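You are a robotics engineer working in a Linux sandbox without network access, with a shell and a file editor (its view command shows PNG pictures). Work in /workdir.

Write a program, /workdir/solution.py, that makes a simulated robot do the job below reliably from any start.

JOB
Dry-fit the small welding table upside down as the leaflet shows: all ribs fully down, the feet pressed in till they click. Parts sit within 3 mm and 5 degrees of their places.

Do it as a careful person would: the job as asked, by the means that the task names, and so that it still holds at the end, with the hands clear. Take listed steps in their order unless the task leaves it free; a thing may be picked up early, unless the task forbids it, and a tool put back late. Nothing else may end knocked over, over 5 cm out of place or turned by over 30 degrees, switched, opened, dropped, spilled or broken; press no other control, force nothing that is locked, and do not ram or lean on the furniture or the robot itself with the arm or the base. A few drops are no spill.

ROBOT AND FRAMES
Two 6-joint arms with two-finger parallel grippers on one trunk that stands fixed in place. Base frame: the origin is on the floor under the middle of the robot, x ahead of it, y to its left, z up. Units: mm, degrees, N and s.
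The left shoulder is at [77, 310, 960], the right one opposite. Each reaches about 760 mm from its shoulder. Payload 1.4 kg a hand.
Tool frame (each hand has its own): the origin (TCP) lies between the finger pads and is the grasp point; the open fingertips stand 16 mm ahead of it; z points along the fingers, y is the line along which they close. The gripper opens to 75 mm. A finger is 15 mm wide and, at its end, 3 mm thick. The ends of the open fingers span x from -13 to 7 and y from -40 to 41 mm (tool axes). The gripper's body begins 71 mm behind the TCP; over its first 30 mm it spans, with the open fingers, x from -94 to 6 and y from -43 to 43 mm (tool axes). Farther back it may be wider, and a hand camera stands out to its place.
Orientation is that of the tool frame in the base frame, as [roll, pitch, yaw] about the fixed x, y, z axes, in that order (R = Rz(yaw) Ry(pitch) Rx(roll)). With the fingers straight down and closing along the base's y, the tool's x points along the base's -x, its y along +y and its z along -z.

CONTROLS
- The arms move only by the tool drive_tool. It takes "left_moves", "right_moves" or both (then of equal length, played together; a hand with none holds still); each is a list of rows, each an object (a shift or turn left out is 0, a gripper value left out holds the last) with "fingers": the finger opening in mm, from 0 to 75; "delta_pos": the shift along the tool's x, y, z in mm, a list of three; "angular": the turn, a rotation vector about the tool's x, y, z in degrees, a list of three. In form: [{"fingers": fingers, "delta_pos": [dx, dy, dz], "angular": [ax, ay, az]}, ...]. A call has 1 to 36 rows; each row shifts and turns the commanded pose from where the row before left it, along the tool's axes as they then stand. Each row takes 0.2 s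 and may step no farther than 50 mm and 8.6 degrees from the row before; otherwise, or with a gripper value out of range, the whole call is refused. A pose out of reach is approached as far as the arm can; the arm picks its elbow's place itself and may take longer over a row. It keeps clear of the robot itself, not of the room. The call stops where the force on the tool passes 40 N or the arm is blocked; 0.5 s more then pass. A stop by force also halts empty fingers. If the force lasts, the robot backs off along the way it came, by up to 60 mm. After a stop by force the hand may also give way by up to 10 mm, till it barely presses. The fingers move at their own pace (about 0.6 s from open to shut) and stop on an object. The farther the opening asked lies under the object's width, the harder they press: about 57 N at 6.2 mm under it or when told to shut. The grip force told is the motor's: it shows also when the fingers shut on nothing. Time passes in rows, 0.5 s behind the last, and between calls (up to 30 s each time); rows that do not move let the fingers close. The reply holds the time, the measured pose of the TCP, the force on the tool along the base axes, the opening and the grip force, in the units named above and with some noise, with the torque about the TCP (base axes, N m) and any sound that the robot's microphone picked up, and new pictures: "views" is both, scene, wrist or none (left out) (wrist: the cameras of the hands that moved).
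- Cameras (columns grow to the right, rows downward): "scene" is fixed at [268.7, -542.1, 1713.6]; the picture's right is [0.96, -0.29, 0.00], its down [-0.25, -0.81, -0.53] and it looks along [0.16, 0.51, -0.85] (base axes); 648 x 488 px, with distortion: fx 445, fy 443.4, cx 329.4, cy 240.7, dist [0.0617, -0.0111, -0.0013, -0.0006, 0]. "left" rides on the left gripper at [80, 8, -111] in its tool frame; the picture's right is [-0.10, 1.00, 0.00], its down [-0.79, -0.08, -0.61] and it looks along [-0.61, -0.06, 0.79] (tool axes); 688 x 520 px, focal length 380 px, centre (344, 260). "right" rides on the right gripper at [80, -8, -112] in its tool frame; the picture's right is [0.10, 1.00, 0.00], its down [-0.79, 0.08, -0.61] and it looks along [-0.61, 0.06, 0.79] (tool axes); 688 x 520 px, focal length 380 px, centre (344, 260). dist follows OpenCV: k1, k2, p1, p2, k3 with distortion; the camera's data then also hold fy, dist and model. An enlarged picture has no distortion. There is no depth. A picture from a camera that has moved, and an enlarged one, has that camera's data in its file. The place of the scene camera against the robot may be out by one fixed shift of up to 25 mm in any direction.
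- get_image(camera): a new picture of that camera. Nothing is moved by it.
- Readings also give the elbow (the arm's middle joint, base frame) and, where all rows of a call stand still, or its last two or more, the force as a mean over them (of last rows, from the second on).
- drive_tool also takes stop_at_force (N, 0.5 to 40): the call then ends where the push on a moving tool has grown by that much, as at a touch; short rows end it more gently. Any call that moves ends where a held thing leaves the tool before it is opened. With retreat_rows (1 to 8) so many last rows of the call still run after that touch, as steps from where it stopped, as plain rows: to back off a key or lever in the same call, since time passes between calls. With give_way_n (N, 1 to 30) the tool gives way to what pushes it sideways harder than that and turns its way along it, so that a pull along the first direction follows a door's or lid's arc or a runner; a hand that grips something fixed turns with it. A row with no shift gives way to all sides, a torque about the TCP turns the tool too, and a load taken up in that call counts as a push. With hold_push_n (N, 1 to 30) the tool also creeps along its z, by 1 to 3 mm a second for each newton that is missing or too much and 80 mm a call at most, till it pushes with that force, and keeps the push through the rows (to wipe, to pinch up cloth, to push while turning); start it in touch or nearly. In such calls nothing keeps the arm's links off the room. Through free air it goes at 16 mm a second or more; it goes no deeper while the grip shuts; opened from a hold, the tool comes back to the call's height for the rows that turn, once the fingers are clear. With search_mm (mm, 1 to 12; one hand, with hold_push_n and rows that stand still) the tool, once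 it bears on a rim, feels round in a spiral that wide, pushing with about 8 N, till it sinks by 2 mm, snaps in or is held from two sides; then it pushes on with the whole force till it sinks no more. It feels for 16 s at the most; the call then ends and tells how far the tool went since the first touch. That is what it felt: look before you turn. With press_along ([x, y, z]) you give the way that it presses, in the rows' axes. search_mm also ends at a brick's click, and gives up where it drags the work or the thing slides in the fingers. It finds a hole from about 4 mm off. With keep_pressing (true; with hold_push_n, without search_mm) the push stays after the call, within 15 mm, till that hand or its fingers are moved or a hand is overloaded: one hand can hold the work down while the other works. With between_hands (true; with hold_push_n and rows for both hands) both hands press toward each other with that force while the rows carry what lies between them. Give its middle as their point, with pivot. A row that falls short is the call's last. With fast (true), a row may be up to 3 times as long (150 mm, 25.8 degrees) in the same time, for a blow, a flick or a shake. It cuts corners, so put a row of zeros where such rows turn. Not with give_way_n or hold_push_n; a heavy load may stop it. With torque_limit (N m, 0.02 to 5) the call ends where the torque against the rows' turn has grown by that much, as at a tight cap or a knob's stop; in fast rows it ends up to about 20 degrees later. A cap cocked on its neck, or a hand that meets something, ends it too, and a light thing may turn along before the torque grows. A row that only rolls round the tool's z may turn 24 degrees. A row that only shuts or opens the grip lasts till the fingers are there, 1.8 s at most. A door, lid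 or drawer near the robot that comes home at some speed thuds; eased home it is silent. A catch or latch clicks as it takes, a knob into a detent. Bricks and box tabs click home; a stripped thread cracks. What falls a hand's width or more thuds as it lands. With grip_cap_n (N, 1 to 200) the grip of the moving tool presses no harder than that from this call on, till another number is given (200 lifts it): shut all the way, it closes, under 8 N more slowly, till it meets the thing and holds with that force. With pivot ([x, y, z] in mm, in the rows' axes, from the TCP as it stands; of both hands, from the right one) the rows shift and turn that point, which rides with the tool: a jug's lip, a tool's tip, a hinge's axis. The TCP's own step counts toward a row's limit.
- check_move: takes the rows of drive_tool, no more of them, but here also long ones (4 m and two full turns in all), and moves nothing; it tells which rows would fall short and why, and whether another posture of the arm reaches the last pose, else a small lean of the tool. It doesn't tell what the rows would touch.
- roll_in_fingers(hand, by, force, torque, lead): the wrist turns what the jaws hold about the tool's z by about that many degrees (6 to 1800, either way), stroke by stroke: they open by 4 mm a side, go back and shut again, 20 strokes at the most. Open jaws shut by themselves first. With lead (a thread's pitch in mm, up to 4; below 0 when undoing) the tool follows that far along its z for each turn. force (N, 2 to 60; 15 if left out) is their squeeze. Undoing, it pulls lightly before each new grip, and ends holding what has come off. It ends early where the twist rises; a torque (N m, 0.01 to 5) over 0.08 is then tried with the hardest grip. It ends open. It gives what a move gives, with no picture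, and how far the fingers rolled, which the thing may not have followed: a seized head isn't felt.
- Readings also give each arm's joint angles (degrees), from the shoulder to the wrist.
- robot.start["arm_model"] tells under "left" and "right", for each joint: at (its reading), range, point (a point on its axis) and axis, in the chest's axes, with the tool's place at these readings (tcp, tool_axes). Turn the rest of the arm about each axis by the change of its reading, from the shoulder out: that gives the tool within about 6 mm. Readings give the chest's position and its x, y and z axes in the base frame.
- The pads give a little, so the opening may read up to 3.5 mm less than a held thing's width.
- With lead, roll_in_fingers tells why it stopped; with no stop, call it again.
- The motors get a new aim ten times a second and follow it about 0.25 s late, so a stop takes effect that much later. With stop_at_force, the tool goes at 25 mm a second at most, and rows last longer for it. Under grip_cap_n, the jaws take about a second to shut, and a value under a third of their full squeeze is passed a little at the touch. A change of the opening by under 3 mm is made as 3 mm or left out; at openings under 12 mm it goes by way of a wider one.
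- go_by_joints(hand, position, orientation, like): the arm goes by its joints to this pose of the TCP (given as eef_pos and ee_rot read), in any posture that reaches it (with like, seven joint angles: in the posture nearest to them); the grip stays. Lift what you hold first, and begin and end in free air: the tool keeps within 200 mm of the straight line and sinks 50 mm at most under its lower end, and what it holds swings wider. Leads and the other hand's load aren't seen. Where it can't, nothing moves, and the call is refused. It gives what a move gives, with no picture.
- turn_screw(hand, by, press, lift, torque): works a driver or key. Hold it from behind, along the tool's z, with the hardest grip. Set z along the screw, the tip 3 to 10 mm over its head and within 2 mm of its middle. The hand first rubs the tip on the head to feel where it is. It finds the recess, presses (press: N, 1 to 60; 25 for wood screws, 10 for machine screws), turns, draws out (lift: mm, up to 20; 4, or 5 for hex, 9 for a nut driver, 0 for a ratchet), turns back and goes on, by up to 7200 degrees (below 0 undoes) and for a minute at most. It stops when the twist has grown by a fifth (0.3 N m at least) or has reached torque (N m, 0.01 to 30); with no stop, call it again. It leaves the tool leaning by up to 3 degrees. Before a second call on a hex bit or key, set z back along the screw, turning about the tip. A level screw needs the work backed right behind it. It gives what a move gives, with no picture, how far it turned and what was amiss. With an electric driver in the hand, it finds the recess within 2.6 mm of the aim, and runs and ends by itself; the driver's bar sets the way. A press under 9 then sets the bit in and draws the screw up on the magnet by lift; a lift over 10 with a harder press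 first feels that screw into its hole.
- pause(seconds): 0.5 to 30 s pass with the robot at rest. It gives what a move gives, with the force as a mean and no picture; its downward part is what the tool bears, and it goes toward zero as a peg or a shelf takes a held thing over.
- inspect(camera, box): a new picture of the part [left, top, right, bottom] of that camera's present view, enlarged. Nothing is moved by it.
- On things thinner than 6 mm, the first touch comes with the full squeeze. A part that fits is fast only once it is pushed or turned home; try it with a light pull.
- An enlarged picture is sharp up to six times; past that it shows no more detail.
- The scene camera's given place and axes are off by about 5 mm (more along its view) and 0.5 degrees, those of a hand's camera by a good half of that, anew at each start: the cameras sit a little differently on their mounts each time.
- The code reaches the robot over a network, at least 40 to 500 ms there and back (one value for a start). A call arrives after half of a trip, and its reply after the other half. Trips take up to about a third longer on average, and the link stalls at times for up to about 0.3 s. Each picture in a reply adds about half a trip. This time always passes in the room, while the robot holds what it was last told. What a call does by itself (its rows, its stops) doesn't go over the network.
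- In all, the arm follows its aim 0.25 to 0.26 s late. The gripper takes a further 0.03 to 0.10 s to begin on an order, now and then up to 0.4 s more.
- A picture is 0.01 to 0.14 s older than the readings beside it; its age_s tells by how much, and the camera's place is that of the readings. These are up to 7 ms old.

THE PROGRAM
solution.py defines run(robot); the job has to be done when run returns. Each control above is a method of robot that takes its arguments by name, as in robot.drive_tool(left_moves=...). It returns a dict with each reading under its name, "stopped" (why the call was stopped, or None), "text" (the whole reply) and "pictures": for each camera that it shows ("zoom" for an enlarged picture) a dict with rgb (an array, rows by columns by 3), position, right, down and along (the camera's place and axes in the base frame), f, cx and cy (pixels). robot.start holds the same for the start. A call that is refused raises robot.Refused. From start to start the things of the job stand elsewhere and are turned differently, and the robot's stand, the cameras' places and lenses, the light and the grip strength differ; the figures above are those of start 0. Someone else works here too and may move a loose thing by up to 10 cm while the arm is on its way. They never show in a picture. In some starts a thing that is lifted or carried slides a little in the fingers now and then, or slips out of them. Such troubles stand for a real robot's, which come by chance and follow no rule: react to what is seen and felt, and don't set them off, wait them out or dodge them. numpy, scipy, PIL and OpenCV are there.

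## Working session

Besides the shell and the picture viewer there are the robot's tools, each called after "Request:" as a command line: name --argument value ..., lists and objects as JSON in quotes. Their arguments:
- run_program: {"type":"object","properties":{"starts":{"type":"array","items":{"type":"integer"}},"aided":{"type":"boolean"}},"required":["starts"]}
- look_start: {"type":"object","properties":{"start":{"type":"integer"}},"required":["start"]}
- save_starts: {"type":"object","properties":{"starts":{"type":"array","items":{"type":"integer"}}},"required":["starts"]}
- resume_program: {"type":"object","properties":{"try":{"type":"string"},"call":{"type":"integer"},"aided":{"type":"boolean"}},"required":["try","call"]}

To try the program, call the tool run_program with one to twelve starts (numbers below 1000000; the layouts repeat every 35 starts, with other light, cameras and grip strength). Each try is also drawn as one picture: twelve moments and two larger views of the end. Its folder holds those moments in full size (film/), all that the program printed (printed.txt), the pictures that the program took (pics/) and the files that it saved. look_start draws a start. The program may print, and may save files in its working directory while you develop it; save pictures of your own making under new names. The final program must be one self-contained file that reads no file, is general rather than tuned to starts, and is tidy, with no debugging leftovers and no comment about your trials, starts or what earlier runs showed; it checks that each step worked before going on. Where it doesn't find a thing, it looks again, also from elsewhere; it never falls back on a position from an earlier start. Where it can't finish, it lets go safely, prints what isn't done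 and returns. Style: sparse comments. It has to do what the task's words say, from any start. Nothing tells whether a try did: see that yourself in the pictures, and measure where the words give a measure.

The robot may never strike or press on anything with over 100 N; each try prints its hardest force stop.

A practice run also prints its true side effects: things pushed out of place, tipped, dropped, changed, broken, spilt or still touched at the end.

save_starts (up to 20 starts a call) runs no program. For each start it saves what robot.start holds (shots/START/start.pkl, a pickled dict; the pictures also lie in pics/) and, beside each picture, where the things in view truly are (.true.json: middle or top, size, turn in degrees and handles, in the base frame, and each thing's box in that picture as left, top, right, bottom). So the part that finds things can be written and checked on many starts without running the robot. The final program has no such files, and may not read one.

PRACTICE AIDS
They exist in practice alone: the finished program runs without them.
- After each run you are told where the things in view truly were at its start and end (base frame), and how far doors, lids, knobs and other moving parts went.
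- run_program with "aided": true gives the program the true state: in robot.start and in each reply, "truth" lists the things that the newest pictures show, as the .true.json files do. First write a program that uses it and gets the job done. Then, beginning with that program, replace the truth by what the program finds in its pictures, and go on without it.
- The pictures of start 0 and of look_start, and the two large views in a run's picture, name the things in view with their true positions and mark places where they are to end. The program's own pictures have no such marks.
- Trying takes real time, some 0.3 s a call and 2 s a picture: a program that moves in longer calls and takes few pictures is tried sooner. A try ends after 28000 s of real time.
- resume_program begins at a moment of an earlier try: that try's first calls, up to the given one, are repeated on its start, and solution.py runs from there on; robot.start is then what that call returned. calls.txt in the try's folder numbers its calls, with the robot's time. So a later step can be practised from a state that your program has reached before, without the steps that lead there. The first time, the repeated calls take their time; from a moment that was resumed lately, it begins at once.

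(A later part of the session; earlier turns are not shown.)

```bash
cd /workdir && cat src/job.py
```

```text
SURVEY = [(330, 130, -35, 12), (400, 200, -100, 10), (190, 60, -10, 0), (300, -20, 35, 12), (430, 250, 0, 28),
          (450, 480, -60, 15), (320, 330, 0, 15), (300, 300, 75, 5), (200, 520, -10, 10), (150, 330, 0, 0)]
BENCH_GRID = Grid((130, -700), (898, 700), 2.0)
UP = np.array([0, 0, 1.0])


def level(T):
    return frame(T[:3, 3], (0, 0, yaw_of(T)))


class Job:
    def __init__(self, robot):
        self.robot, self.scene = robot, Scene()
        self.arms = [Arm(robot, hand) for hand in ('left', 'right')]
        self.busy = None

    # Moving about

    def other(self, arm):
        return self.arms[arm is self.arms[0]]

    @staticmethod
    def parking(arm):
        return down((270, arm.side * 430, 985), 0, 10)

    def way_to(self, arm, T, fingers):
        held = arm.held and (arm.held.shape, arm.held.T)
        space = Space(self.scene.parts(), self.other(arm).balls())
        return route(arm, space, arm.joints_for(T), max(arm.gap, fingers or 0), held, Space([self.scene.stand]))

    def go(self, arm, T, fingers=None, settle=False):
        way = self.way_to(arm, T, fingers)
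        if way is None:
            raise Trouble('no free way')
        note('go', arm.hand, len(way[0]), way[1].min())
        arm.trim = np.zeros(6)
        if not arm.travel(*way, fingers, settle):
            raise Trouble('the arm was stopped on its way')

    def make_room(self, arm, poses):
        """Parks the other arm if it is at work, or near any of these tool poses."""
        other, poses = self.other(arm), np.array(poses)
        near = Space([], other.balls()).clearance(*arm_balls(arm, arm.aim(poses), poses, 50), 0).min() < 39
        if near or other is self.busy:
            self.go(other, self.parking(other), 0)
        self.busy = arm

    def watch(self, arm, pose):
        """Has the other arm look at a place from the side."""
        holder, arm = arm, self.other(arm)
        centre, view = self.scene.plate.T[:3, 3], arm.sample
        poses = np.array([down(centre + rotm((0, 0, arm.side * bearing)) @ (away, 0, up), arm.side * bearing + 180 + aside, lean)
                          for bearing in range(70, 151, 16) for away in (260, 310) for up in (190, 240)
                          for aside in (-30, 0, 30) for lean in (0, 15, 30)])
        poses = np.vstack([poses[arm.room(arm.aim(poses)) > 8], arm.tool.T[None]])
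        T = shifted(pose @ inv(holder.held.T), 50 * UP)
        space = Space(self.scene.parts(), arm_balls(holder, holder.aim(T), T, 50, (holder.held.shape, holder.held.T)))
        P, r = arm_balls(arm, arm.aim(poses), poses, 0)
        free = np.minimum(space.clearance(P, r), Space([self.scene.stand]).clearance(P[:, :-10], r[:-10]) + 15) > 35
        cameras = poses @ arm.mount
        points = np.vstack([apply(pose, hull_balls(holder.held.shape)[::4, :3]) + z * UP for z in (0, 70)] + [apply(self.scene.plate.T, SHAPES['plate'].pieces[::8, :3])])
        seen = view.shows(view.pixels(apply(np.linalg.inv(cameras), points)), 12).mean(1)
        ray = pose[:3, 3] - cameras[:, :3, 3]
        side_on = np.abs(ray @ pose[:3, 1]) / np.linalg.norm(ray, axis=1) * KINDS[holder.held.kind].rib
        score = np.where(free, 3 * seen + side_on - np.linalg.norm(ray, axis=1) / 600, -9)
        score[-1] += 0.25
        note('watch', score.max(), seen[score.argmax()], side_on[score.argmax()], poses[score.argmax(), :3, 3])
        if free.any() and score.argmax() < len(poses) - 1:
            self.go(arm, poses[score.argmax()], 0, settle=True)

    # Seeing

    @staticmethod
    def outlook(arm, x, y, yaw, lean):
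        """A tool pose high over the bench that has the camera as near above a place as the arm can bring it."""
        T = down((0, 0, 980), yaw, lean)
        T[:2, 3] = (x, y) - apply(T, arm.mount[:3, 3])[:2]
        while arm.room(arm.aim(T)) < 4:
            T[:2, 3] += 0.02 * (arm.base[:2] + (200, 0) - T[:2, 3])
        return T

    def survey(self):
        views = []
        for arm in self.arms:
            arm.swing(self.parking(arm), 75)
        for arm in self.arms:
            shots = [(arm.picture(), arm.tool.reading, arm.gap)]
            for x, y, yaw, lean in SURVEY:
                arm.swing(self.outlook(arm, x, arm.side * y, arm.side * yaw, lean), 0)
                shots.append((arm.picture(), arm.tool.reading, arm.gap))
            arm.swing(self.parking(arm))
            shut = {**shots[1][0], 'rgb': np.median([s[0]['rgb'] for s in shots[1:6]], 0).astype(np.uint8)}
            arm.mount = true_mount(arm.mount, [(shut, 0), (shots[0][0], 75)])
            views += [arm.view(shot) for shot in shots]
            arm.sample = views[-1]
        if not self.scene.calibrate(views):
            raise Trouble('the plate was not found')
        self.scene.furnish(views)
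        for kind in KINDS:
            self.scene.gather(views, kind, BENCH_GRID)
        self.scene.add_racks()
        for arm in self.arms:
            arm.expect(arm.tool, *arm.tool.reading)

    def spot(self, arm, part):
        """Finds a loose part anew from close by."""
        T = part.T
        part.expect(T, KINDS[part.kind].doubt(T, 2))
        sets = fit([arm.view()], [part], [part], self.scene.parts())
        share, count = agreement(sets)
        note('spot', part.kind, share, count, twist(inv(T) @ part.T), sets)
        if share < 0.6 or count < 8:
            part.T = T
            raise Trouble('not there')

    def sight_plate(self, arm, view, doubt=0.5):
        """Fits the hand and the plate, with all that is on it, to each other."""
        scene, plate = self.scene, self.scene.plate
        before, reading = plate.T, arm.tool.reading
        for shift in (doubt, 4 * doubt + 2):
            plate.expect(before, spread(shift, shift, 0.01, 0.002, 0.002, shift / 3))
            arm.expect(arm.tool, *reading)
            sets = fit([view], [plate] + scene.fitted, [arm.tool, plate], self.screens())
            share, count = agreement(sets)
            note('plate', share, count, surprise(arm.tool), twist(inv(arm.tool.T0) @ arm.tool.T), twist(inv(before) @ plate.T)[[0, 1, 5]], sets)
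            if share > 0.62 and count > 20 and surprise(arm.tool) < 60:
                arm.learn(arm.tool)
                return True
        plate.T = before
        arm.expect(arm.tool, *reading)
        return False

    def screens(self):
        return self.scene.parts() + [a.held for a in self.arms if a.held]

    def sight_held(self, arm, views):
        """Finds how the held part lies in the fingers; it may have slid."""
        part = arm.held
        T, cov = part.T, part.post + spread(0.6, 0.2, 0.6, 0.3, 0.6, 0.2)
        tries = []
        for slid in (0, 1):
            part.expect(T, cov + slid * spread(6, 0.3, 6, 0.5, 7, 0.5))
            sets = fit(views, [part], [part], self.screens())
            share, count = agreement(sets)
            note('held', part.kind, share, count, twist(inv(T) @ part.T), np.sqrt(np.diag(part.post)), sets)
            tries.append((share * (count > 4) - 0.05 * slid, part.T, part.post))
            if share > 0.85 and count > 4:
                break
        share, *found = max(tries, key=lambda t: t[0])
        part.expect(*(found if share > 0.6 else (T, cov)))
        return share > 0.6

    def sight(self, arm, pressed=False):
        """Finds the hand and what it holds against the plate, with the other hand's camera too."""
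        scene, other = self.scene, self.other(arm)
        views = [arm.view(), other.view()]
        views[1].cover(*arm_balls(arm, arm.q, arm.tool.T, arm.gap))
        aside = self.sight_plate(other, views[1])
        if pressed:
            arm.tool.expect(arm.tool.T, arm.tool.cov + spread(2, 2, 2, 0.5, 0.5, 0.5))
            sets = fit(views[:1], [scene.plate] + scene.fitted, [arm.tool], self.screens())
            note('pressed', agreement(sets), twist(inv(arm.tool.T0) @ arm.tool.T), sets)
        elif not self.sight_plate(arm, views[0]) and not aside:
            return False
        return self.sight_held(arm, views[:1 + aside])

    # Sliding the plate

    def slide(self, arm, grasp, gap, target):
        plate = self.scene.plate
        self.make_room(arm, [plate.T @ grasp, target @ grasp])
        self.go(arm, shifted(plate.T @ grasp, 40 * UP), gap, settle=True)
        if not self.sight_plate(arm, arm.view()):
            raise Trouble('the plate is not where it was')
        arm.hold_still(shifted(plate.T @ grasp, 9 * UP), (0, 0, 16))
        self.sight_plate(arm, arm.view())
        arm.hold_still(shifted(plate.T @ grasp, 7 * UP), (0, 0, 16))
        arm.line(plate.T @ grasp, step=2, settle=True)
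        note('in holes', twist(inv(plate.T) @ arm.tool.T @ inv(grasp)))
        arm.grip(20)
        note('web', arm.gap, twist(inv(plate.T) @ arm.tool.T @ inv(grasp)))
        if not gap - 16 < arm.gap < gap - 2:
            arm.grip(gap)
            arm.line(shifted(plate.T @ grasp, 40 * UP))
            raise Trouble('the fingers missed the holes')
        force, torque, tips = np.array([0, 0, -2.0]), 0.0, (1, 0, 13)
        for _ in range(45):
            left = twist(inv(plate.T) @ target)
            size = max(np.linalg.norm(left[:2]), 3 * abs(left[5]))
            if size < 6:
                break
            poses = between(plate.T, target, np.linspace(0, min(12 / size, 1), 4)[1:]) @ grasp
            arm.bear(poses, tips, force, torque)
            now = level(arm.tool.T @ inv(grasp))
            plate.T = shifted(now, (plate.T[2, 3] - now[2, 3]) * UP)
            force[:2] += 0.12 * (apply(poses[-1], tips) - apply(arm.tool.T, tips))[:2]
            force[:2] *= min(1, 22 / np.linalg.norm(force[:2]))
            torque = np.clip(torque + 0.08 * yaw_of(poses[-1] @ inv(arm.tool.T)), -2, 2)
            note('drag', twist(inv(plate.T) @ target)[[0, 1, 5]], force, torque, twist(inv(plate.T) @ arm.tool.T @ inv(grasp))[2:5], arm.gap)
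        arm.bear(np.array([plate.T @ grasp] * 4), tips, force * np.linspace(1, 0, 4)[:, None], 0, 1)
        arm.grip(gap)
        arm.line(shifted(plate.T @ grasp, 40 * UP), step=4, settle=True)
        if not self.sight_plate(arm, arm.view(), 3):
            raise Trouble('the plate is not where it was')

    # Picking and placing

    def pick(self, hop):
        arm, part, way = hop.arm, hop.part, KINDS[hop.part.kind]
        part.T = hop.source
        back = frame((0, 0, -APPROACH))
        self.make_room(arm, [part.T @ hop.grasp] + [hop.target @ hop.grasp] * (not hop.final))
        self.go(arm, part.T @ hop.grasp @ back, way.opening, settle=True)
        self.spot(arm, part)
        if way.rib:
            part.T = level(part.T)
        T = part.T @ hop.grasp
        arm.hold_still(T @ back, within=2)
        arm.line(T, step=5, settle=True)
        note('at grasp', twist(inv(part.T) @ arm.tool.T @ inv(hop.grasp)))
        arm.grip(0)
        note('gripped', arm.gap, twist(inv(part.T) @ arm.tool.T @ inv(hop.grasp)))
        if not max(way.width - 5, 1) < arm.gap < way.width + 3:
            arm.grip(way.opening)
            arm.line(T @ back)
            raise Trouble('the grip missed')
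        slip = twist(hop.grasp @ inv(arm.tool.T) @ part.T)
        self.scene.loose.remove(part)
        part.parent = arm.tool
        part.expect(inv(hop.grasp) @ frame(slip[:3] * (1, 0, 1), slip[3:] * (0, 1, 0)), spread(1.2, 0.6, 1.0, 0.7, 1.2, 0.6 if way.rib else 2))
        arm.held, arm.load = part, way.weight
        arm.line(shifted(T, way.lift * UP), step=5)

    def carry(self, arm, pose, **options):
        self.go(arm, pose @ inv(arm.held.T), **options)

    def poise(self, arm, pose, within=0.8):
        """Brings the held part's lower end to rest where this pose has it."""
        part = arm.held
        arm.hold_still(pose @ inv(part.T), apply(part.T, -KINDS[part.kind].height * UP), within)

    def push(self, arm, poses, forces, shake=1.0):
        """Takes the held part through poses while its lower end exerts forces."""
        part = arm.held
        return arm.bear(np.asarray(poses) @ inv(part.T), apply(part.T, -KINDS[part.kind].height * UP), forces, 0, shake)

    def offset(self, arm, goal):
        """Where the held part's lower end is against the goal's, and how it is turned."""
        end = frame(-KINDS[arm.held.kind].height * UP)
        return twist(inv(goal @ end) @ arm.held.world @ end)

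    def release(self, arm, pose):
        part, way = arm.held, KINDS[arm.held.kind]
        T = pose @ inv(part.T)
        part.T, part.parent, arm.held, arm.load = pose, None, None, 0.0
        arm.line(T, settle=True)
        note('letting go', twist(inv(T) @ arm.tool.T))
        arm.grip(way.opening)
        arm.line(T @ frame((0, 0, -APPROACH)), step=6, settle=True)
        return part

    def set_down(self, arm, pose):
        way = KINDS[arm.held.kind]
        self.carry(arm, shifted(pose, 25 * UP), settle=True)
        self.sight_held(arm, [arm.view()])
        self.poise(arm, shifted(pose, 6 * UP), 2)
        self.push(arm, [shifted(pose, z * UP) for z in (4, 2, 0, -1, -2, -2, -2)], -np.linspace(0, 2, 7)[:, None] * UP, 0.8)
        note('set down', self.offset(arm, pose))
        self.scene.loose.append(self.release(arm, level(arm.held.world)))

    def insert(self, arm, place):
        part, plate = arm.held, self.scene.plate
        way = KINDS[part.kind]
        depth = {'long': 5.4, 'cross': 44, 'leg': 44, 'foot': 14}[part.kind]
        end = frame(-way.height * UP)
        tilt, toward = np.zeros(3), np.zeros(3)
        if part.kind == 'long':
            toward[1] = 1
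            tilt[0] = -6
        if part.kind in ('leg', 'foot'):
            toward[:2] = 1
            tilt[:2] = -3, 3

        def pose(height, short=0.0, lean=0.0, wiggle=0.0):
            return plate.T @ place @ end @ frame(height * UP - short * toward, lean * tilt + wiggle * UP) @ inv(end)

        self.watch(arm, pose(0))
        self.carry(arm, pose(way.hover + 25), settle=True)
        if not self.sight(arm):
            raise Trouble('lost sight')
        short = {'long': 3.0, 'cross': 0, 'leg': 1.5, 'foot': 1.5}[part.kind]
        drop = {'long': 0.3, 'cross': 0, 'leg': 1.5, 'foot': 1.3}[part.kind]
        for attempt in range(4):
            self.poise(arm, pose(depth + drop + 3.5, short, 1), 1.5)
            self.sight(arm)
            self.poise(arm, pose(depth + drop + 2.5, short, 1))
            note('poised', self.offset(arm, pose(0)))
            heights = depth + drop + np.array([1.5, 0.5, -0.5, -1, -1, -1])
            self.push(arm, [pose(z, short, 1) for z in heights], -np.array([0, 0, 0.5, 1.5, 2.5, 3])[:, None] * UP, 0.8)
            note('landed', self.offset(arm, pose(0)))
            side = (plate.T @ place)[:3, :3] @ toward
            if short:
                n = 14
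                self.push(arm, [pose(depth - 1, 0, 1, (part.kind == 'long') * np.sin(k * np.pi / 3)) for k in range(n)],
                          np.minimum(np.arange(1, n + 1) / 9, 1)[:, None] * 2.6 * side - 3 * UP)
                note('pushed', self.offset(arm, pose(0)))
                ease = np.r_[np.linspace(0, 1, 7), [1] * 6]
                self.push(arm, [pose(depth - 2 - 3 * k, 0, 1 - k) for k in ease], np.maximum(np.linspace(2.6, -1.3, 13), 0)[:, None] * side - 2.5 * UP)
                note('upright', self.offset(arm, pose(0)))
            height, stuck = self.offset(arm, pose(0))[2], 0
            while height > 2.5 and stuck < 2:
                if stuck:
                    a = np.arange(13) * np.pi / 4
                    round_about = np.c_[np.cos(a), np.sin(a), 0 * a] * np.sin(a / 3)[:, None] ** 0.5 * 2.5
                    self.push(arm, [pose(max(height - 5, 0), wiggle=np.sin(k * 1.5)) for k in a], round_about - 3 * UP)
                else:
                    self.push(arm, [pose(max(z, -1)) for z in height - np.arange(1, 6) * 3], -3 * UP)
                before, height = height, self.offset(arm, pose(0))[2]
                stuck = stuck + 1 if before - height < 2 else 0
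                note('lowered', self.offset(arm, pose(0)), arm.text.count('click'))
                if part.kind == 'foot' and height < 9:
                    break
            self.sight(arm, pressed=True)
            height = self.offset(arm, pose(0))[2]
            note('seen', self.offset(arm, pose(0)))
            if height < (10 if part.kind == 'foot' else 2.6):
                break
            self.push(arm, [pose(z) for z in np.linspace(height, depth + 4, 4 + int((depth - height) / 4))], np.zeros(3))
        else:
            raise Trouble('it does not go in')
        if part.kind == 'foot':
            for force in (6, 10, 14, 18, 22, 26, 30):
                self.push(arm, [pose(0)] * 4, -force * UP, 0)
                note('press', force, self.offset(arm, pose(0)), arm.force, arm.text.count('click'))
                if 'click' in arm.text:
                    break
            self.push(arm, [pose(0)] * 5, -np.linspace(force, 0, 5)[:, None] * UP, 0)
        self.release(arm, pose(0))
        part.parent = plate
        part.expect(place, spread(0.4, 0.4, 2, 0.6, 0.6, 0.4) + leaning(5) * (part.kind == 'long'))
        view = arm.view()
        self.scene.fixed.append(part)
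        self.sight_plate(arm, view)
        self.scene.fitted.append(self.scene.fixed.pop())
        sets = fit([view], [part], [part], self.scene.parts())
        note('check', agreement(sets), twist(inv(place) @ part.T), sets)
        part.T = place

    def fit_part(self, kind, place):
        scene = self.scene
        while True:
            checkpoint(self)
            hop = next_hop(scene, self.arms, [p for p in scene.loose if p.kind == kind], scene.plate.T @ place)
            if hop is None:
                raise Trouble('out of reach')
            note('HOP', kind, hop.arm.hand, hop.final, hop.cost, hop.source[:3, 3], hop.target[:3, 3], twist(hop.grasp @ FLIP)[[0, 4]])
            turned = inv(scene.plate.T) @ hop.target
            self.pick(hop)
            if hop.final:
                return self.insert(hop.arm, turned)
            self.set_down(hop.arm, hop.target)

    def assemble(self):
        scene = self.scene
        if scene.plate is None:
            self.survey()
            checkpoint(self)
        if not scene.fitted:
            plan = plan_slide(scene, self.arms)
            if plan:
                self.slide(*plan)
        for kind, slots in STEPS:
            for place in sorted((KINDS[kind].places[i] for i in slots), key=lambda T: -(scene.plate.T @ T)[0, 3]):
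                if not any(p.kind == kind and np.allclose(p.T[:3, 3], place[:3, 3], atol=3) for p in scene.fitted):
                    self.fit_part(kind, place)
        for arm in (self.busy, self.other(self.busy)):
            self.go(arm, self.parking(arm))


def run(robot):
    Job(robot).assemble()
```

```bash
cd /workdir && cat src/kin.py src/shapes.py src/model.py src/scene.py
```

```text
from functools import lru_cache

import numpy as np
import cv2
from scipy.fft import fft2, ifft2
from scipy.linalg import block_diag
from scipy.sparse.csgraph import dijkstra
from scipy.spatial import cKDTree
from scipy.spatial.distance import cdist
from scipy.spatial.transform import Rotation as Rot


def rotm(w):
    return cv2.Rodrigues(np.radians(np.asarray(w, float)))[0]


def rotv(R):
    return Rot.from_matrix(R[:3, :3]).as_rotvec(degrees=True)


def frame(p=(0, 0, 0), w=(0, 0, 0)):
    T = np.eye(4)
    T[:3, :3] = rotm(w)
    T[:3, 3] = p
    return T


def spin(axis, angle):
    """Turns about x, y or z, for one angle or a stack of them."""
    a, i, j = np.radians(angle), (axis + 1) % 3, (axis + 2) % 3
    T = np.tile(np.eye(4), np.shape(a) + (1, 1))
    T[..., i, i] = T[..., j, j] = np.cos(a)
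    T[..., j, i], T[..., i, j] = np.sin(a), -np.sin(a)
    return T


def inv(T):
    U = np.eye(4)
    U[:3, :3] = T[:3, :3].T
    U[:3, 3] = -T[:3, :3].T @ T[:3, 3]
    return U


def apply(T, P):
    P = np.asarray(P, float)
    return P @ T[..., :3, :3].swapaxes(-1, -2) + (T[..., :3, 3] if P.ndim == 1 or T.ndim == 2 else T[..., None, :3, 3])


def shifted(T, d):
    U = T.copy()
    U[..., :3, 3] += d
    return U


FLIP = np.diag([-1.0, 1.0, -1.0, 1.0])


def down(p, yaw=0.0, lean=0.0):
    """Fingers down; the camera looks toward the heading yaw, and lean raises the fingers that way."""
    return frame(p, (0, 0, yaw)) @ frame(w=(0, -lean, 0)) @ FLIP


class Chain:
    """Joints: azimuth, shoulder, elbow, wrist pitch, wrist side tilt, roll."""
    UPPER, FORE, BEND, WRIST = 264.0, 252.24, 13.76, 74.0
    TOOL = np.array([44.0, 0.0, 166.5])
    LOW = np.array([-140, -88, 22, -88, -88, -118.0])
    HIGH = np.array([140, 118, 175, 88, 88, 118.0])
    LEVER = np.array([7.5, 7.5, 6, 4, 3.6, 2.2])

    def __init__(self, start, hand):
        point = np.array(start['arm_model'][hand]['point']) + np.round(start['chest position'])
        self.base = np.array([point[0, 0], point[0, 1], point[1, 2]])

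    def joints(self, q):
        """Shoulder, elbow, pitch joint and wrist centre."""
        a = np.radians(np.cumsum(q[..., 1:4], -1) - [0, self.BEND, 0])
        L, zero = np.array([self.UPPER, self.FORE, self.WRIST]), np.zeros_like(a[..., :1])
        r = np.cumsum(np.concatenate([zero + 20, L * np.sin(a)], -1), -1)
        z = np.cumsum(np.concatenate([zero, L * np.cos(a)], -1), -1)
        az = np.radians(q[..., :1])
        return self.base + np.stack([r * np.cos(az), r * np.sin(az), z], -1)

    def wrist(self, q):
        return spin(2, q[..., 0]) @ spin(1, q[..., 1:4].sum(-1)) @ spin(0, q[..., 4])

    def fk(self, q):
        T = self.wrist(q) @ spin(2, q[..., 5])
        T[..., :3, 3] = self.joints(q)[..., 3, :] + T[..., :3, :3] @ self.TOOL
        return T

    def jacobian(self, q, point):
        """For each joint, a point's shift (mm) and turn per radian."""
        J, W, side = self.joints(q), self.wrist(q), spin(2, q[..., 0])[..., :3, 1]
        axes = np.stack([side * 0 + (0, 0, 1), side, side, side, W[..., :3, 0], W[..., :3, 2]], -2)
        on = np.concatenate([J[..., :1, :] * 0 + self.base, J, J[..., 3:, :]], -2)
        return np.concatenate([np.cross(axes, point[..., None, :] - on), axes], -1)

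    def solve(self, T):
        """Joints for a pose or a stack of poses; out of reach, the elbow's angle goes on falling."""
        R = T[..., :3, :3]
        W = T[..., :3, 3] - R @ self.TOOL - self.base
        az = np.arctan2(W[..., 1], W[..., 0])
        c, s = np.cos(az)[..., None], np.sin(az)[..., None]
        out, side = c * R[..., 0, :] + s * R[..., 1, :], c * R[..., 1, :] - s * R[..., 0, :]
        pitch = np.arctan2(out[..., 2], R[..., 2, 2]) % (2 * np.pi)
        tilt = -np.arcsin(np.clip(side[..., 2], -1, 1))
        roll = np.arctan2(side[..., 0], side[..., 1])
        r = np.hypot(W[..., 0], W[..., 1]) - 20 - self.WRIST * np.sin(pitch)
        z = W[..., 2] - self.WRIST * np.cos(pitch)
        k = (r * r + z * z - self.UPPER ** 2 - self.FORE ** 2) / (2 * self.UPPER * self.FORE)
        bend = np.arccos(np.clip(k, -1, 1))
        q1 = np.arctan2(r, z) - np.arctan2(self.FORE * np.sin(bend), self.UPPER + self.FORE * np.cos(bend))
        q2 = bend + np.radians(self.BEND)
        return np.degrees(np.stack([az, q1, q2 - np.maximum(k - 1, 0), pitch - q1 - q2, tilt, roll], -1))

    def room(self, q):
        return np.minimum(q - self.LOW, self.HIGH - q).min(-1)


def read_pose(r, hand):
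    T = np.eye(4)
    T[:3, :3] = Rot.from_euler('xyz', r[hand + '_ee_rot'], degrees=True).as_matrix()
    T[:3, 3] = r[hand + '_eef_pos']
    return T


BENCH = 740.0
LONG_Y = (-85.0, -49.25, 49.25, 85.0)
CROSS_X = (-135.0, -99.25, -33.0, 33.0, 99.25, 135.0)


class Shape:
    """Short pieces of a part's sharp edges, with their two faces' normals, and boxes that fill it."""

    def __init__(self, boxes):
        self.boxes = np.array(boxes, float).reshape(-1, 2, 3)
        self.hull = np.array([self.boxes[:, 0].min(0), self.boxes[:, 1].max(0)])
        self.pieces = np.zeros((0, 13))

    def edge(self, a, b, n1, n2, convex=True, step=5.0):
        n = max(1, round(np.linalg.norm(b - a) / step))
        rows = [np.r_[a + (b - a) * (i + 0.5) / n, (b - a) / n, n1, n2, convex] for i in range(n)]
        self.pieces = np.vstack([self.pieces, rows])

    def prism(self, outline, low, high, axes=np.eye(3), caps=(1, -1), sides=True):
        u, v, w = np.asarray(axes, float)
        P = [x * u + y * v for x, y in outline]
        N = [np.cross(b - a, w) / np.linalg.norm(b - a) for a, b in zip(P, P[1:] + P[:1])]
        for i, (a, b) in enumerate(zip(P, P[1:] + P[:1])):
            for cap in caps:
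                h = w * (high if cap > 0 else low)
                self.edge(a + h, b + h, N[i], cap * w)
            if sides and N[i] @ N[i - 1] < 0.8:
                self.edge(a + w * low, a + w * high, N[i - 1], N[i], np.cross(N[i - 1], N[i]) @ w > 0)
        return self


def rect(w, h, x=0.0, y=0.0):
    return [(x + a * w / 2, y + b * h / 2) for a, b in ((-1, -1), (1, -1), (1, 1), (-1, 1))]


def plate_shape():
    s = Shape([[(-150, -100, -6), (150, 100, 0)]]).prism(rect(300, 200), -6, 0, caps=(1,), sides=False)
    for x in (-66, 66):
        for y in LONG_Y:
            s.prism(rect(30.3, 5.3, x, y)[::-1], -6, 0, caps=(1,), sides=False)
    for x in (-66, 0, 66):
        for y in (-25, 25):
            ring = [(x + 8.0 * np.cos(a), y - 8.0 * np.sin(a)) for a in np.radians(range(0, 360, 30))]
            s.prism(ring, -6, 0, caps=(1,), sides=False)
    return s


def rib_shape(half, notches, up):
    """Origin in the middle of the top edge; the notches open upward (with tabs below) or downward."""
    z, d = (0, -1) if up else (-44, 1)
    cut = [(x + a, z + d * b) for x in notches for a, b in ((-4.3, 0), (-2.8, 3), (-2.8, 22.4), (2.8, 22.4), (2.8, 3), (4.3, 0))]
    tabs = [(x + a, -44 - b) for x in (-66, 66) for a, b in ((-15, 0), (-15, 3.5), (-13.5, 5.4), (13.5, 5.4), (15, 3.5), (15, 0))]
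    lower, upper = (tabs, cut) if up else (cut, [])
    outline = [(-half, -44), *lower, (half, -44), (half, 0), *upper[::-1], (-half, 0)]
    ends = [-half, *[x + a for x in notches for a in (-4, 4)], half]
    boxes = [[(a, -2.5, -44), (b, 2.5, 0)] for a, b in zip(ends[::2], ends[1::2])]
    boxes.append([(-half, -2.5, -44 if up else -21.5), (half, 2.5, -22.5 if up else 0)])
    if up:
        boxes += [[(x - 14, -2.5, -49), (x + 14, 2.5, -40)] for x in (-66, 66)]
    return Shape(boxes).prism(outline, -2.5, 2.5, [(1, 0, 0), (0, 0, 1), (0, -1, 0)])


def leg_shape():
    s = Shape([[(-15, -15, -120), (15, 15, 0)]]).prism(rect(30, 30), -120, 0)
    return s.prism(rect(26, 26)[::-1], -120, 0, caps=(1,), sides=False)


def foot_shape():
    s = Shape([[(-15, -15, -10), (15, 15, 0)], [(-12.5, -12.5, -24), (12.5, 12.5, -9)]])
    return s.prism(rect(29.4, 29.4), -9.7, -0.3).prism(rect(25, 25), -24, -10, caps=(-1,))


def rack_shape(bar, half):
    return Shape([[(-bar - 11, -half, 0), (bar + 11, half, 8)]] + [[(x - 10, -half, 0), (x + 10, half, 26)] for x in (-bar, bar)])


SHAPES = {'plate': plate_shape(), 'long': rib_shape(145, CROSS_X, True), 'cross': rib_shape(95, LONG_Y, False),
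          'leg': leg_shape(), 'foot': foot_shape(), 'long rack': rack_shape(79, 72), 'cross rack': rack_shape(69, 108),
          'leaflet': Shape([[(0, -210, -150), (297, 210, 0)]]).prism(rect(297, 420, 148.5), -3, 0, caps=(1,), sides=False),
          'stand': Shape([[(-200, -435, 600), (166, 435, 862)]])}


def finger_outline(gap):
    s, front = Shape([[(0, 0, 0), (0, 0, 0)]]), np.array([1.0, 0, 0])
    for side in (-1, 1):
        P = [np.array([8.0, side * (gap / 2 + y), z]) for y, z in ((0, 10.6), (1.6, 9.6), (6.3, -16.4), (21, -51.4))]
        for a, b in zip(P, P[1:]):
            s.edge(a, b, front, front, step=2.5)
    return s


def camera_pose(picture):
    return frame(picture['position'], rotv(np.c_[picture['right'], picture['down'], picture['along']]))


def true_mount(mount, shots):
    """The camera's place on the gripper, from the fingers' outline in some (picture, opening) pairs."""
    fingers = Node(np.eye(4), spread(3.5, 3, 3.5, 0.3, 0.3, 0.3))
    for picture, gap in shots:
        view, part = View(picture, Node(np.eye(4)), mount, gap), Part('fingers', np.eye(4), None, fingers, finger_outline(gap))
        view.clear[:] = True
        before = fingers.T, fingers.post
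        good = fit([view], [part], [fingers], [])[0].match()[0] > 0.7
        fingers.expect(*((fingers.T, fingers.post) if good else before))
    return inv(fingers.T) @ mount


class Model(Chain):
    """Where the tool truly is at given joint readings.

    Parameters: joint offsets (6), base pose (6), tool pose (6), sag per N m (4), half the backlash (3).
    """
    MEAN = np.array([0, 0.2, -0.15, 0.6, 0, 0, 0, 0, -2.6, 0, -0.8, 0, -0.7, 0, -0.5, 0, 0, 0, 0.03, 0.11, 0.54, 1.4, 0.13, 0.1, 0.05])
    SIGMA = np.array([1.2, 0.3, 0.3, 2, 2, 2.5, 20, 16, 1.5, 0.25, 0.3, 2, 0.6, 0.6, 0.8, 0.2, 0.2, 0.2, 0.03, 0.06, 0.25, 0.3, 0.04, 0.04, 0.04])
    DRIFT = np.array([0.08, 0.08, 0.08, 0.12, 0.12, 0.12] + [0] * 6 + [0.3] * 3 + [0] * 10)
    PLAY = spread(0.25, 0.25, 0.25, 0.06, 0.06, 0.06)
    USUAL = np.array([0, 8, 5.5, 0.3, 0, 0])

    def __init__(self, start, hand):
        super().__init__(start, hand)
        self.theta, self.P, self.learnt_at = self.MEAN.copy(), np.diag(self.SIGMA ** 2), None

    def gravity(self, q):
        """The joint torques (N m) of the arm's own weight."""
        J = self.joints(q)
        weights = ((12, J[..., :2, :].mean(-2), 2), (10, J[..., 1:3, :].mean(-2), 3), (6, J[..., 2, :], 3),
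                   (10, apply(self.fk(q), (-44, 0, -110)), 6))
        return sum(-w / 1000 * self.jacobian(q, p)[..., 2] * (np.arange(6) < n) for w, p, n in weights)

    def bend(self, theta, torque, slack):
        return theta[:6] + np.r_[0, theta[18:22], 0] * torque - np.r_[theta[22], 0, 0, 0, theta[23:]] * slack

    def ends(self, theta):
        return frame(self.base + theta[6:9], theta[9:12]) @ frame(-self.base), frame(theta[12:15], theta[15:18])

    def pose(self, q, torque=None, slack=0.0, theta=None):
        theta = self.theta if theta is None else theta
        B, E = self.ends(theta)
        return B @ self.fk(q + self.bend(theta, self.gravity(q) if torque is None else torque, slack)) @ E

    def aim(self, T, torque=USUAL, slack=0.0):
        """The joint readings at which the tool is truly at T."""
        B, E = self.ends(self.theta)
        return self.solve(inv(B) @ T @ inv(E)) - self.bend(self.theta, torque, slack)

    def loosened(self, q):
        moved = 0.0 if self.learnt_at is None else min(0.15 + np.linalg.norm(q - self.learnt_at) / 40, 1.0)
        return self.P + np.diag(self.DRIFT ** 2) * moved

    def expect(self, node, q, torque, slack):
        T = self.pose(q, torque, slack)
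        H = np.array([twist(inv(T) @ self.pose(q, torque, slack, self.theta + d / 100)) for d in np.eye(len(self.theta))]).T * 100
        node.expect(T, H @ self.loosened(q) @ H.T + self.PLAY)
        node.reading, node.H = (q, torque, slack), H
        return node

    def learn(self, node):
        """Carries what a fit found for a node made by expect over to the parameters."""
        q = node.reading[0]
        P = self.loosened(q)
        K = P @ node.H.T @ np.linalg.inv(node.cov)
        self.theta = self.theta + K @ twist(inv(node.T0) @ node.T)
        self.P, self.learnt_at = P - K @ (node.cov - node.post) @ K.T, q


def yaw_of(T):
    return np.degrees(np.arctan2(T[1, 0], T[0, 0]))


def agreement(sets, parts=None):
    share, count = np.array([e.match(parts) for e in sets]).T
    return share @ count / max(count.sum(), 1e-6), count.sum()


def surprise(node):
    d = twist(inv(node.T0) @ node.T)
    return d @ np.linalg.solve(node.cov, d)


def overlap(a, b):
    """How deep two parts' bounding boxes lie in each other."""
    def depth(p, q):
        P = apply(inv(q.world) @ p.world, np.vstack([hull_balls(p.shape)[:, :3], p.shape.hull.mean(0)]))
        return np.minimum(P - q.shape.hull[0], q.shape.hull[1] - P).min(1).max() + 2.5
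    return max(depth(a, b), depth(b, a))


class Scene:
    def __init__(self):
        self.stand, self.plate = Part('stand', np.eye(4)), None
        self.fitted, self.loose, self.fixed = [], [], []

    def parts(self, without=()):
        return [p for p in [self.plate] + self.fitted + self.loose + self.fixed if p not in without]

    def calibrate(self, views):
        """Finds the plate, and from its pictures each arm's errors. The plate fixes the frame from here on."""
        arms = list(dict.fromkeys(v.arm for v in views))
        for T in Mosaic(views).plates():
            plate, before = Part('plate', T), [(a.theta, a.P, a.learnt_at) for a in arms]
            if all(self.learn_from([v for v in views if v.arm is arm], plate) >= 2 for arm in arms):
                self.plate = plate
                return True
            for arm, state in zip(arms, before):
                arm.theta, arm.P, arm.learnt_at = state
        return False

    @staticmethod
    def learn_from(views, plate):
        def shown(view):
            view.arm.expect(view.tool, *view.tool.reading)
            return Edges(view, [plate], []).weight.sum()

        used = []
        for view in 2 * sorted(views, key=shown, reverse=True):
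            if view not in used and shown(view) >= 25:
                share, count = agreement(fit([view], [plate], [view.tool]))
                if (share > 0.7 and count > 25 if used else share > 0.8 and count > 80) and surprise(view.tool) < 30:
                    view.arm.learn(view.tool)
                    used.append(view)
        for view in views:
            shown(view)
        return len(used)

    def confirm(self, part, views, others, most=4):
        """Fits a part to the views that show it best; gives the share of its edges that they bear out."""
        seen = [Edges(v, [part], others + [part]).weight.sum() for v in views]
        best = [views[i] for i in np.argsort(seen)[::-1][:most] if seen[i] > 3]
        return agreement(fit(best, [part], [part], others + [part]))[0] if best else 0.0

    def furnish(self, views):
        mosaic = Mosaic(views)
        self.mosaic, (self.inside, self.bare) = mosaic, mosaic.bench()
        leaflet = Part('leaflet', mosaic.leaflet(), spread(12, 25, 12, 1.5, 2, 2))
        self.confirm(leaflet, views, [])
        self.fixed = [leaflet]

    def gather(self, views, kind, grid):
        """Looks for the missing parts of a kind; tells whether all are now known."""
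        way, solid = KINDS[kind], [p for p in self.parts() if 'rack' not in p.kind]
        missing = way.count - sum(p.kind == kind for p in solid)
        found, rated = [], []
        for rest, yaws in way.rests if missing else ():
            for score, T in guesses(grid, views, kind, rest, yaws, 2 * missing + 6):
                part = Part(kind, T, way.doubt(T, 2))
                if score > way.least and all(overlap(part, p) < 3 for p in solid + [p for _, p in found]):
                    found.append((score, part))
        for score, part in found:
            share = self.confirm(part, views, solid + [p for _, p in found[:missing] if p is not part])
            if share > 0.55:
                rated.append((score * min(share, 0.72) ** 2, part))
        self.loose += [part for _, part in sorted(rated, key=lambda r: -r[0])[:missing]]
        return len(rated) >= missing

    def add_racks(self):
        for kind in ('long', 'cross'):
            ribs = np.array([p.T for p in self.loose if p.kind == kind])
            yaw = np.median([yaw_of(T) for T in ribs])
            self.fixed.append(Part(kind + ' rack', frame((*ribs[:, :2, 3].mean(0), BENCH), (0, 0, yaw))))
```

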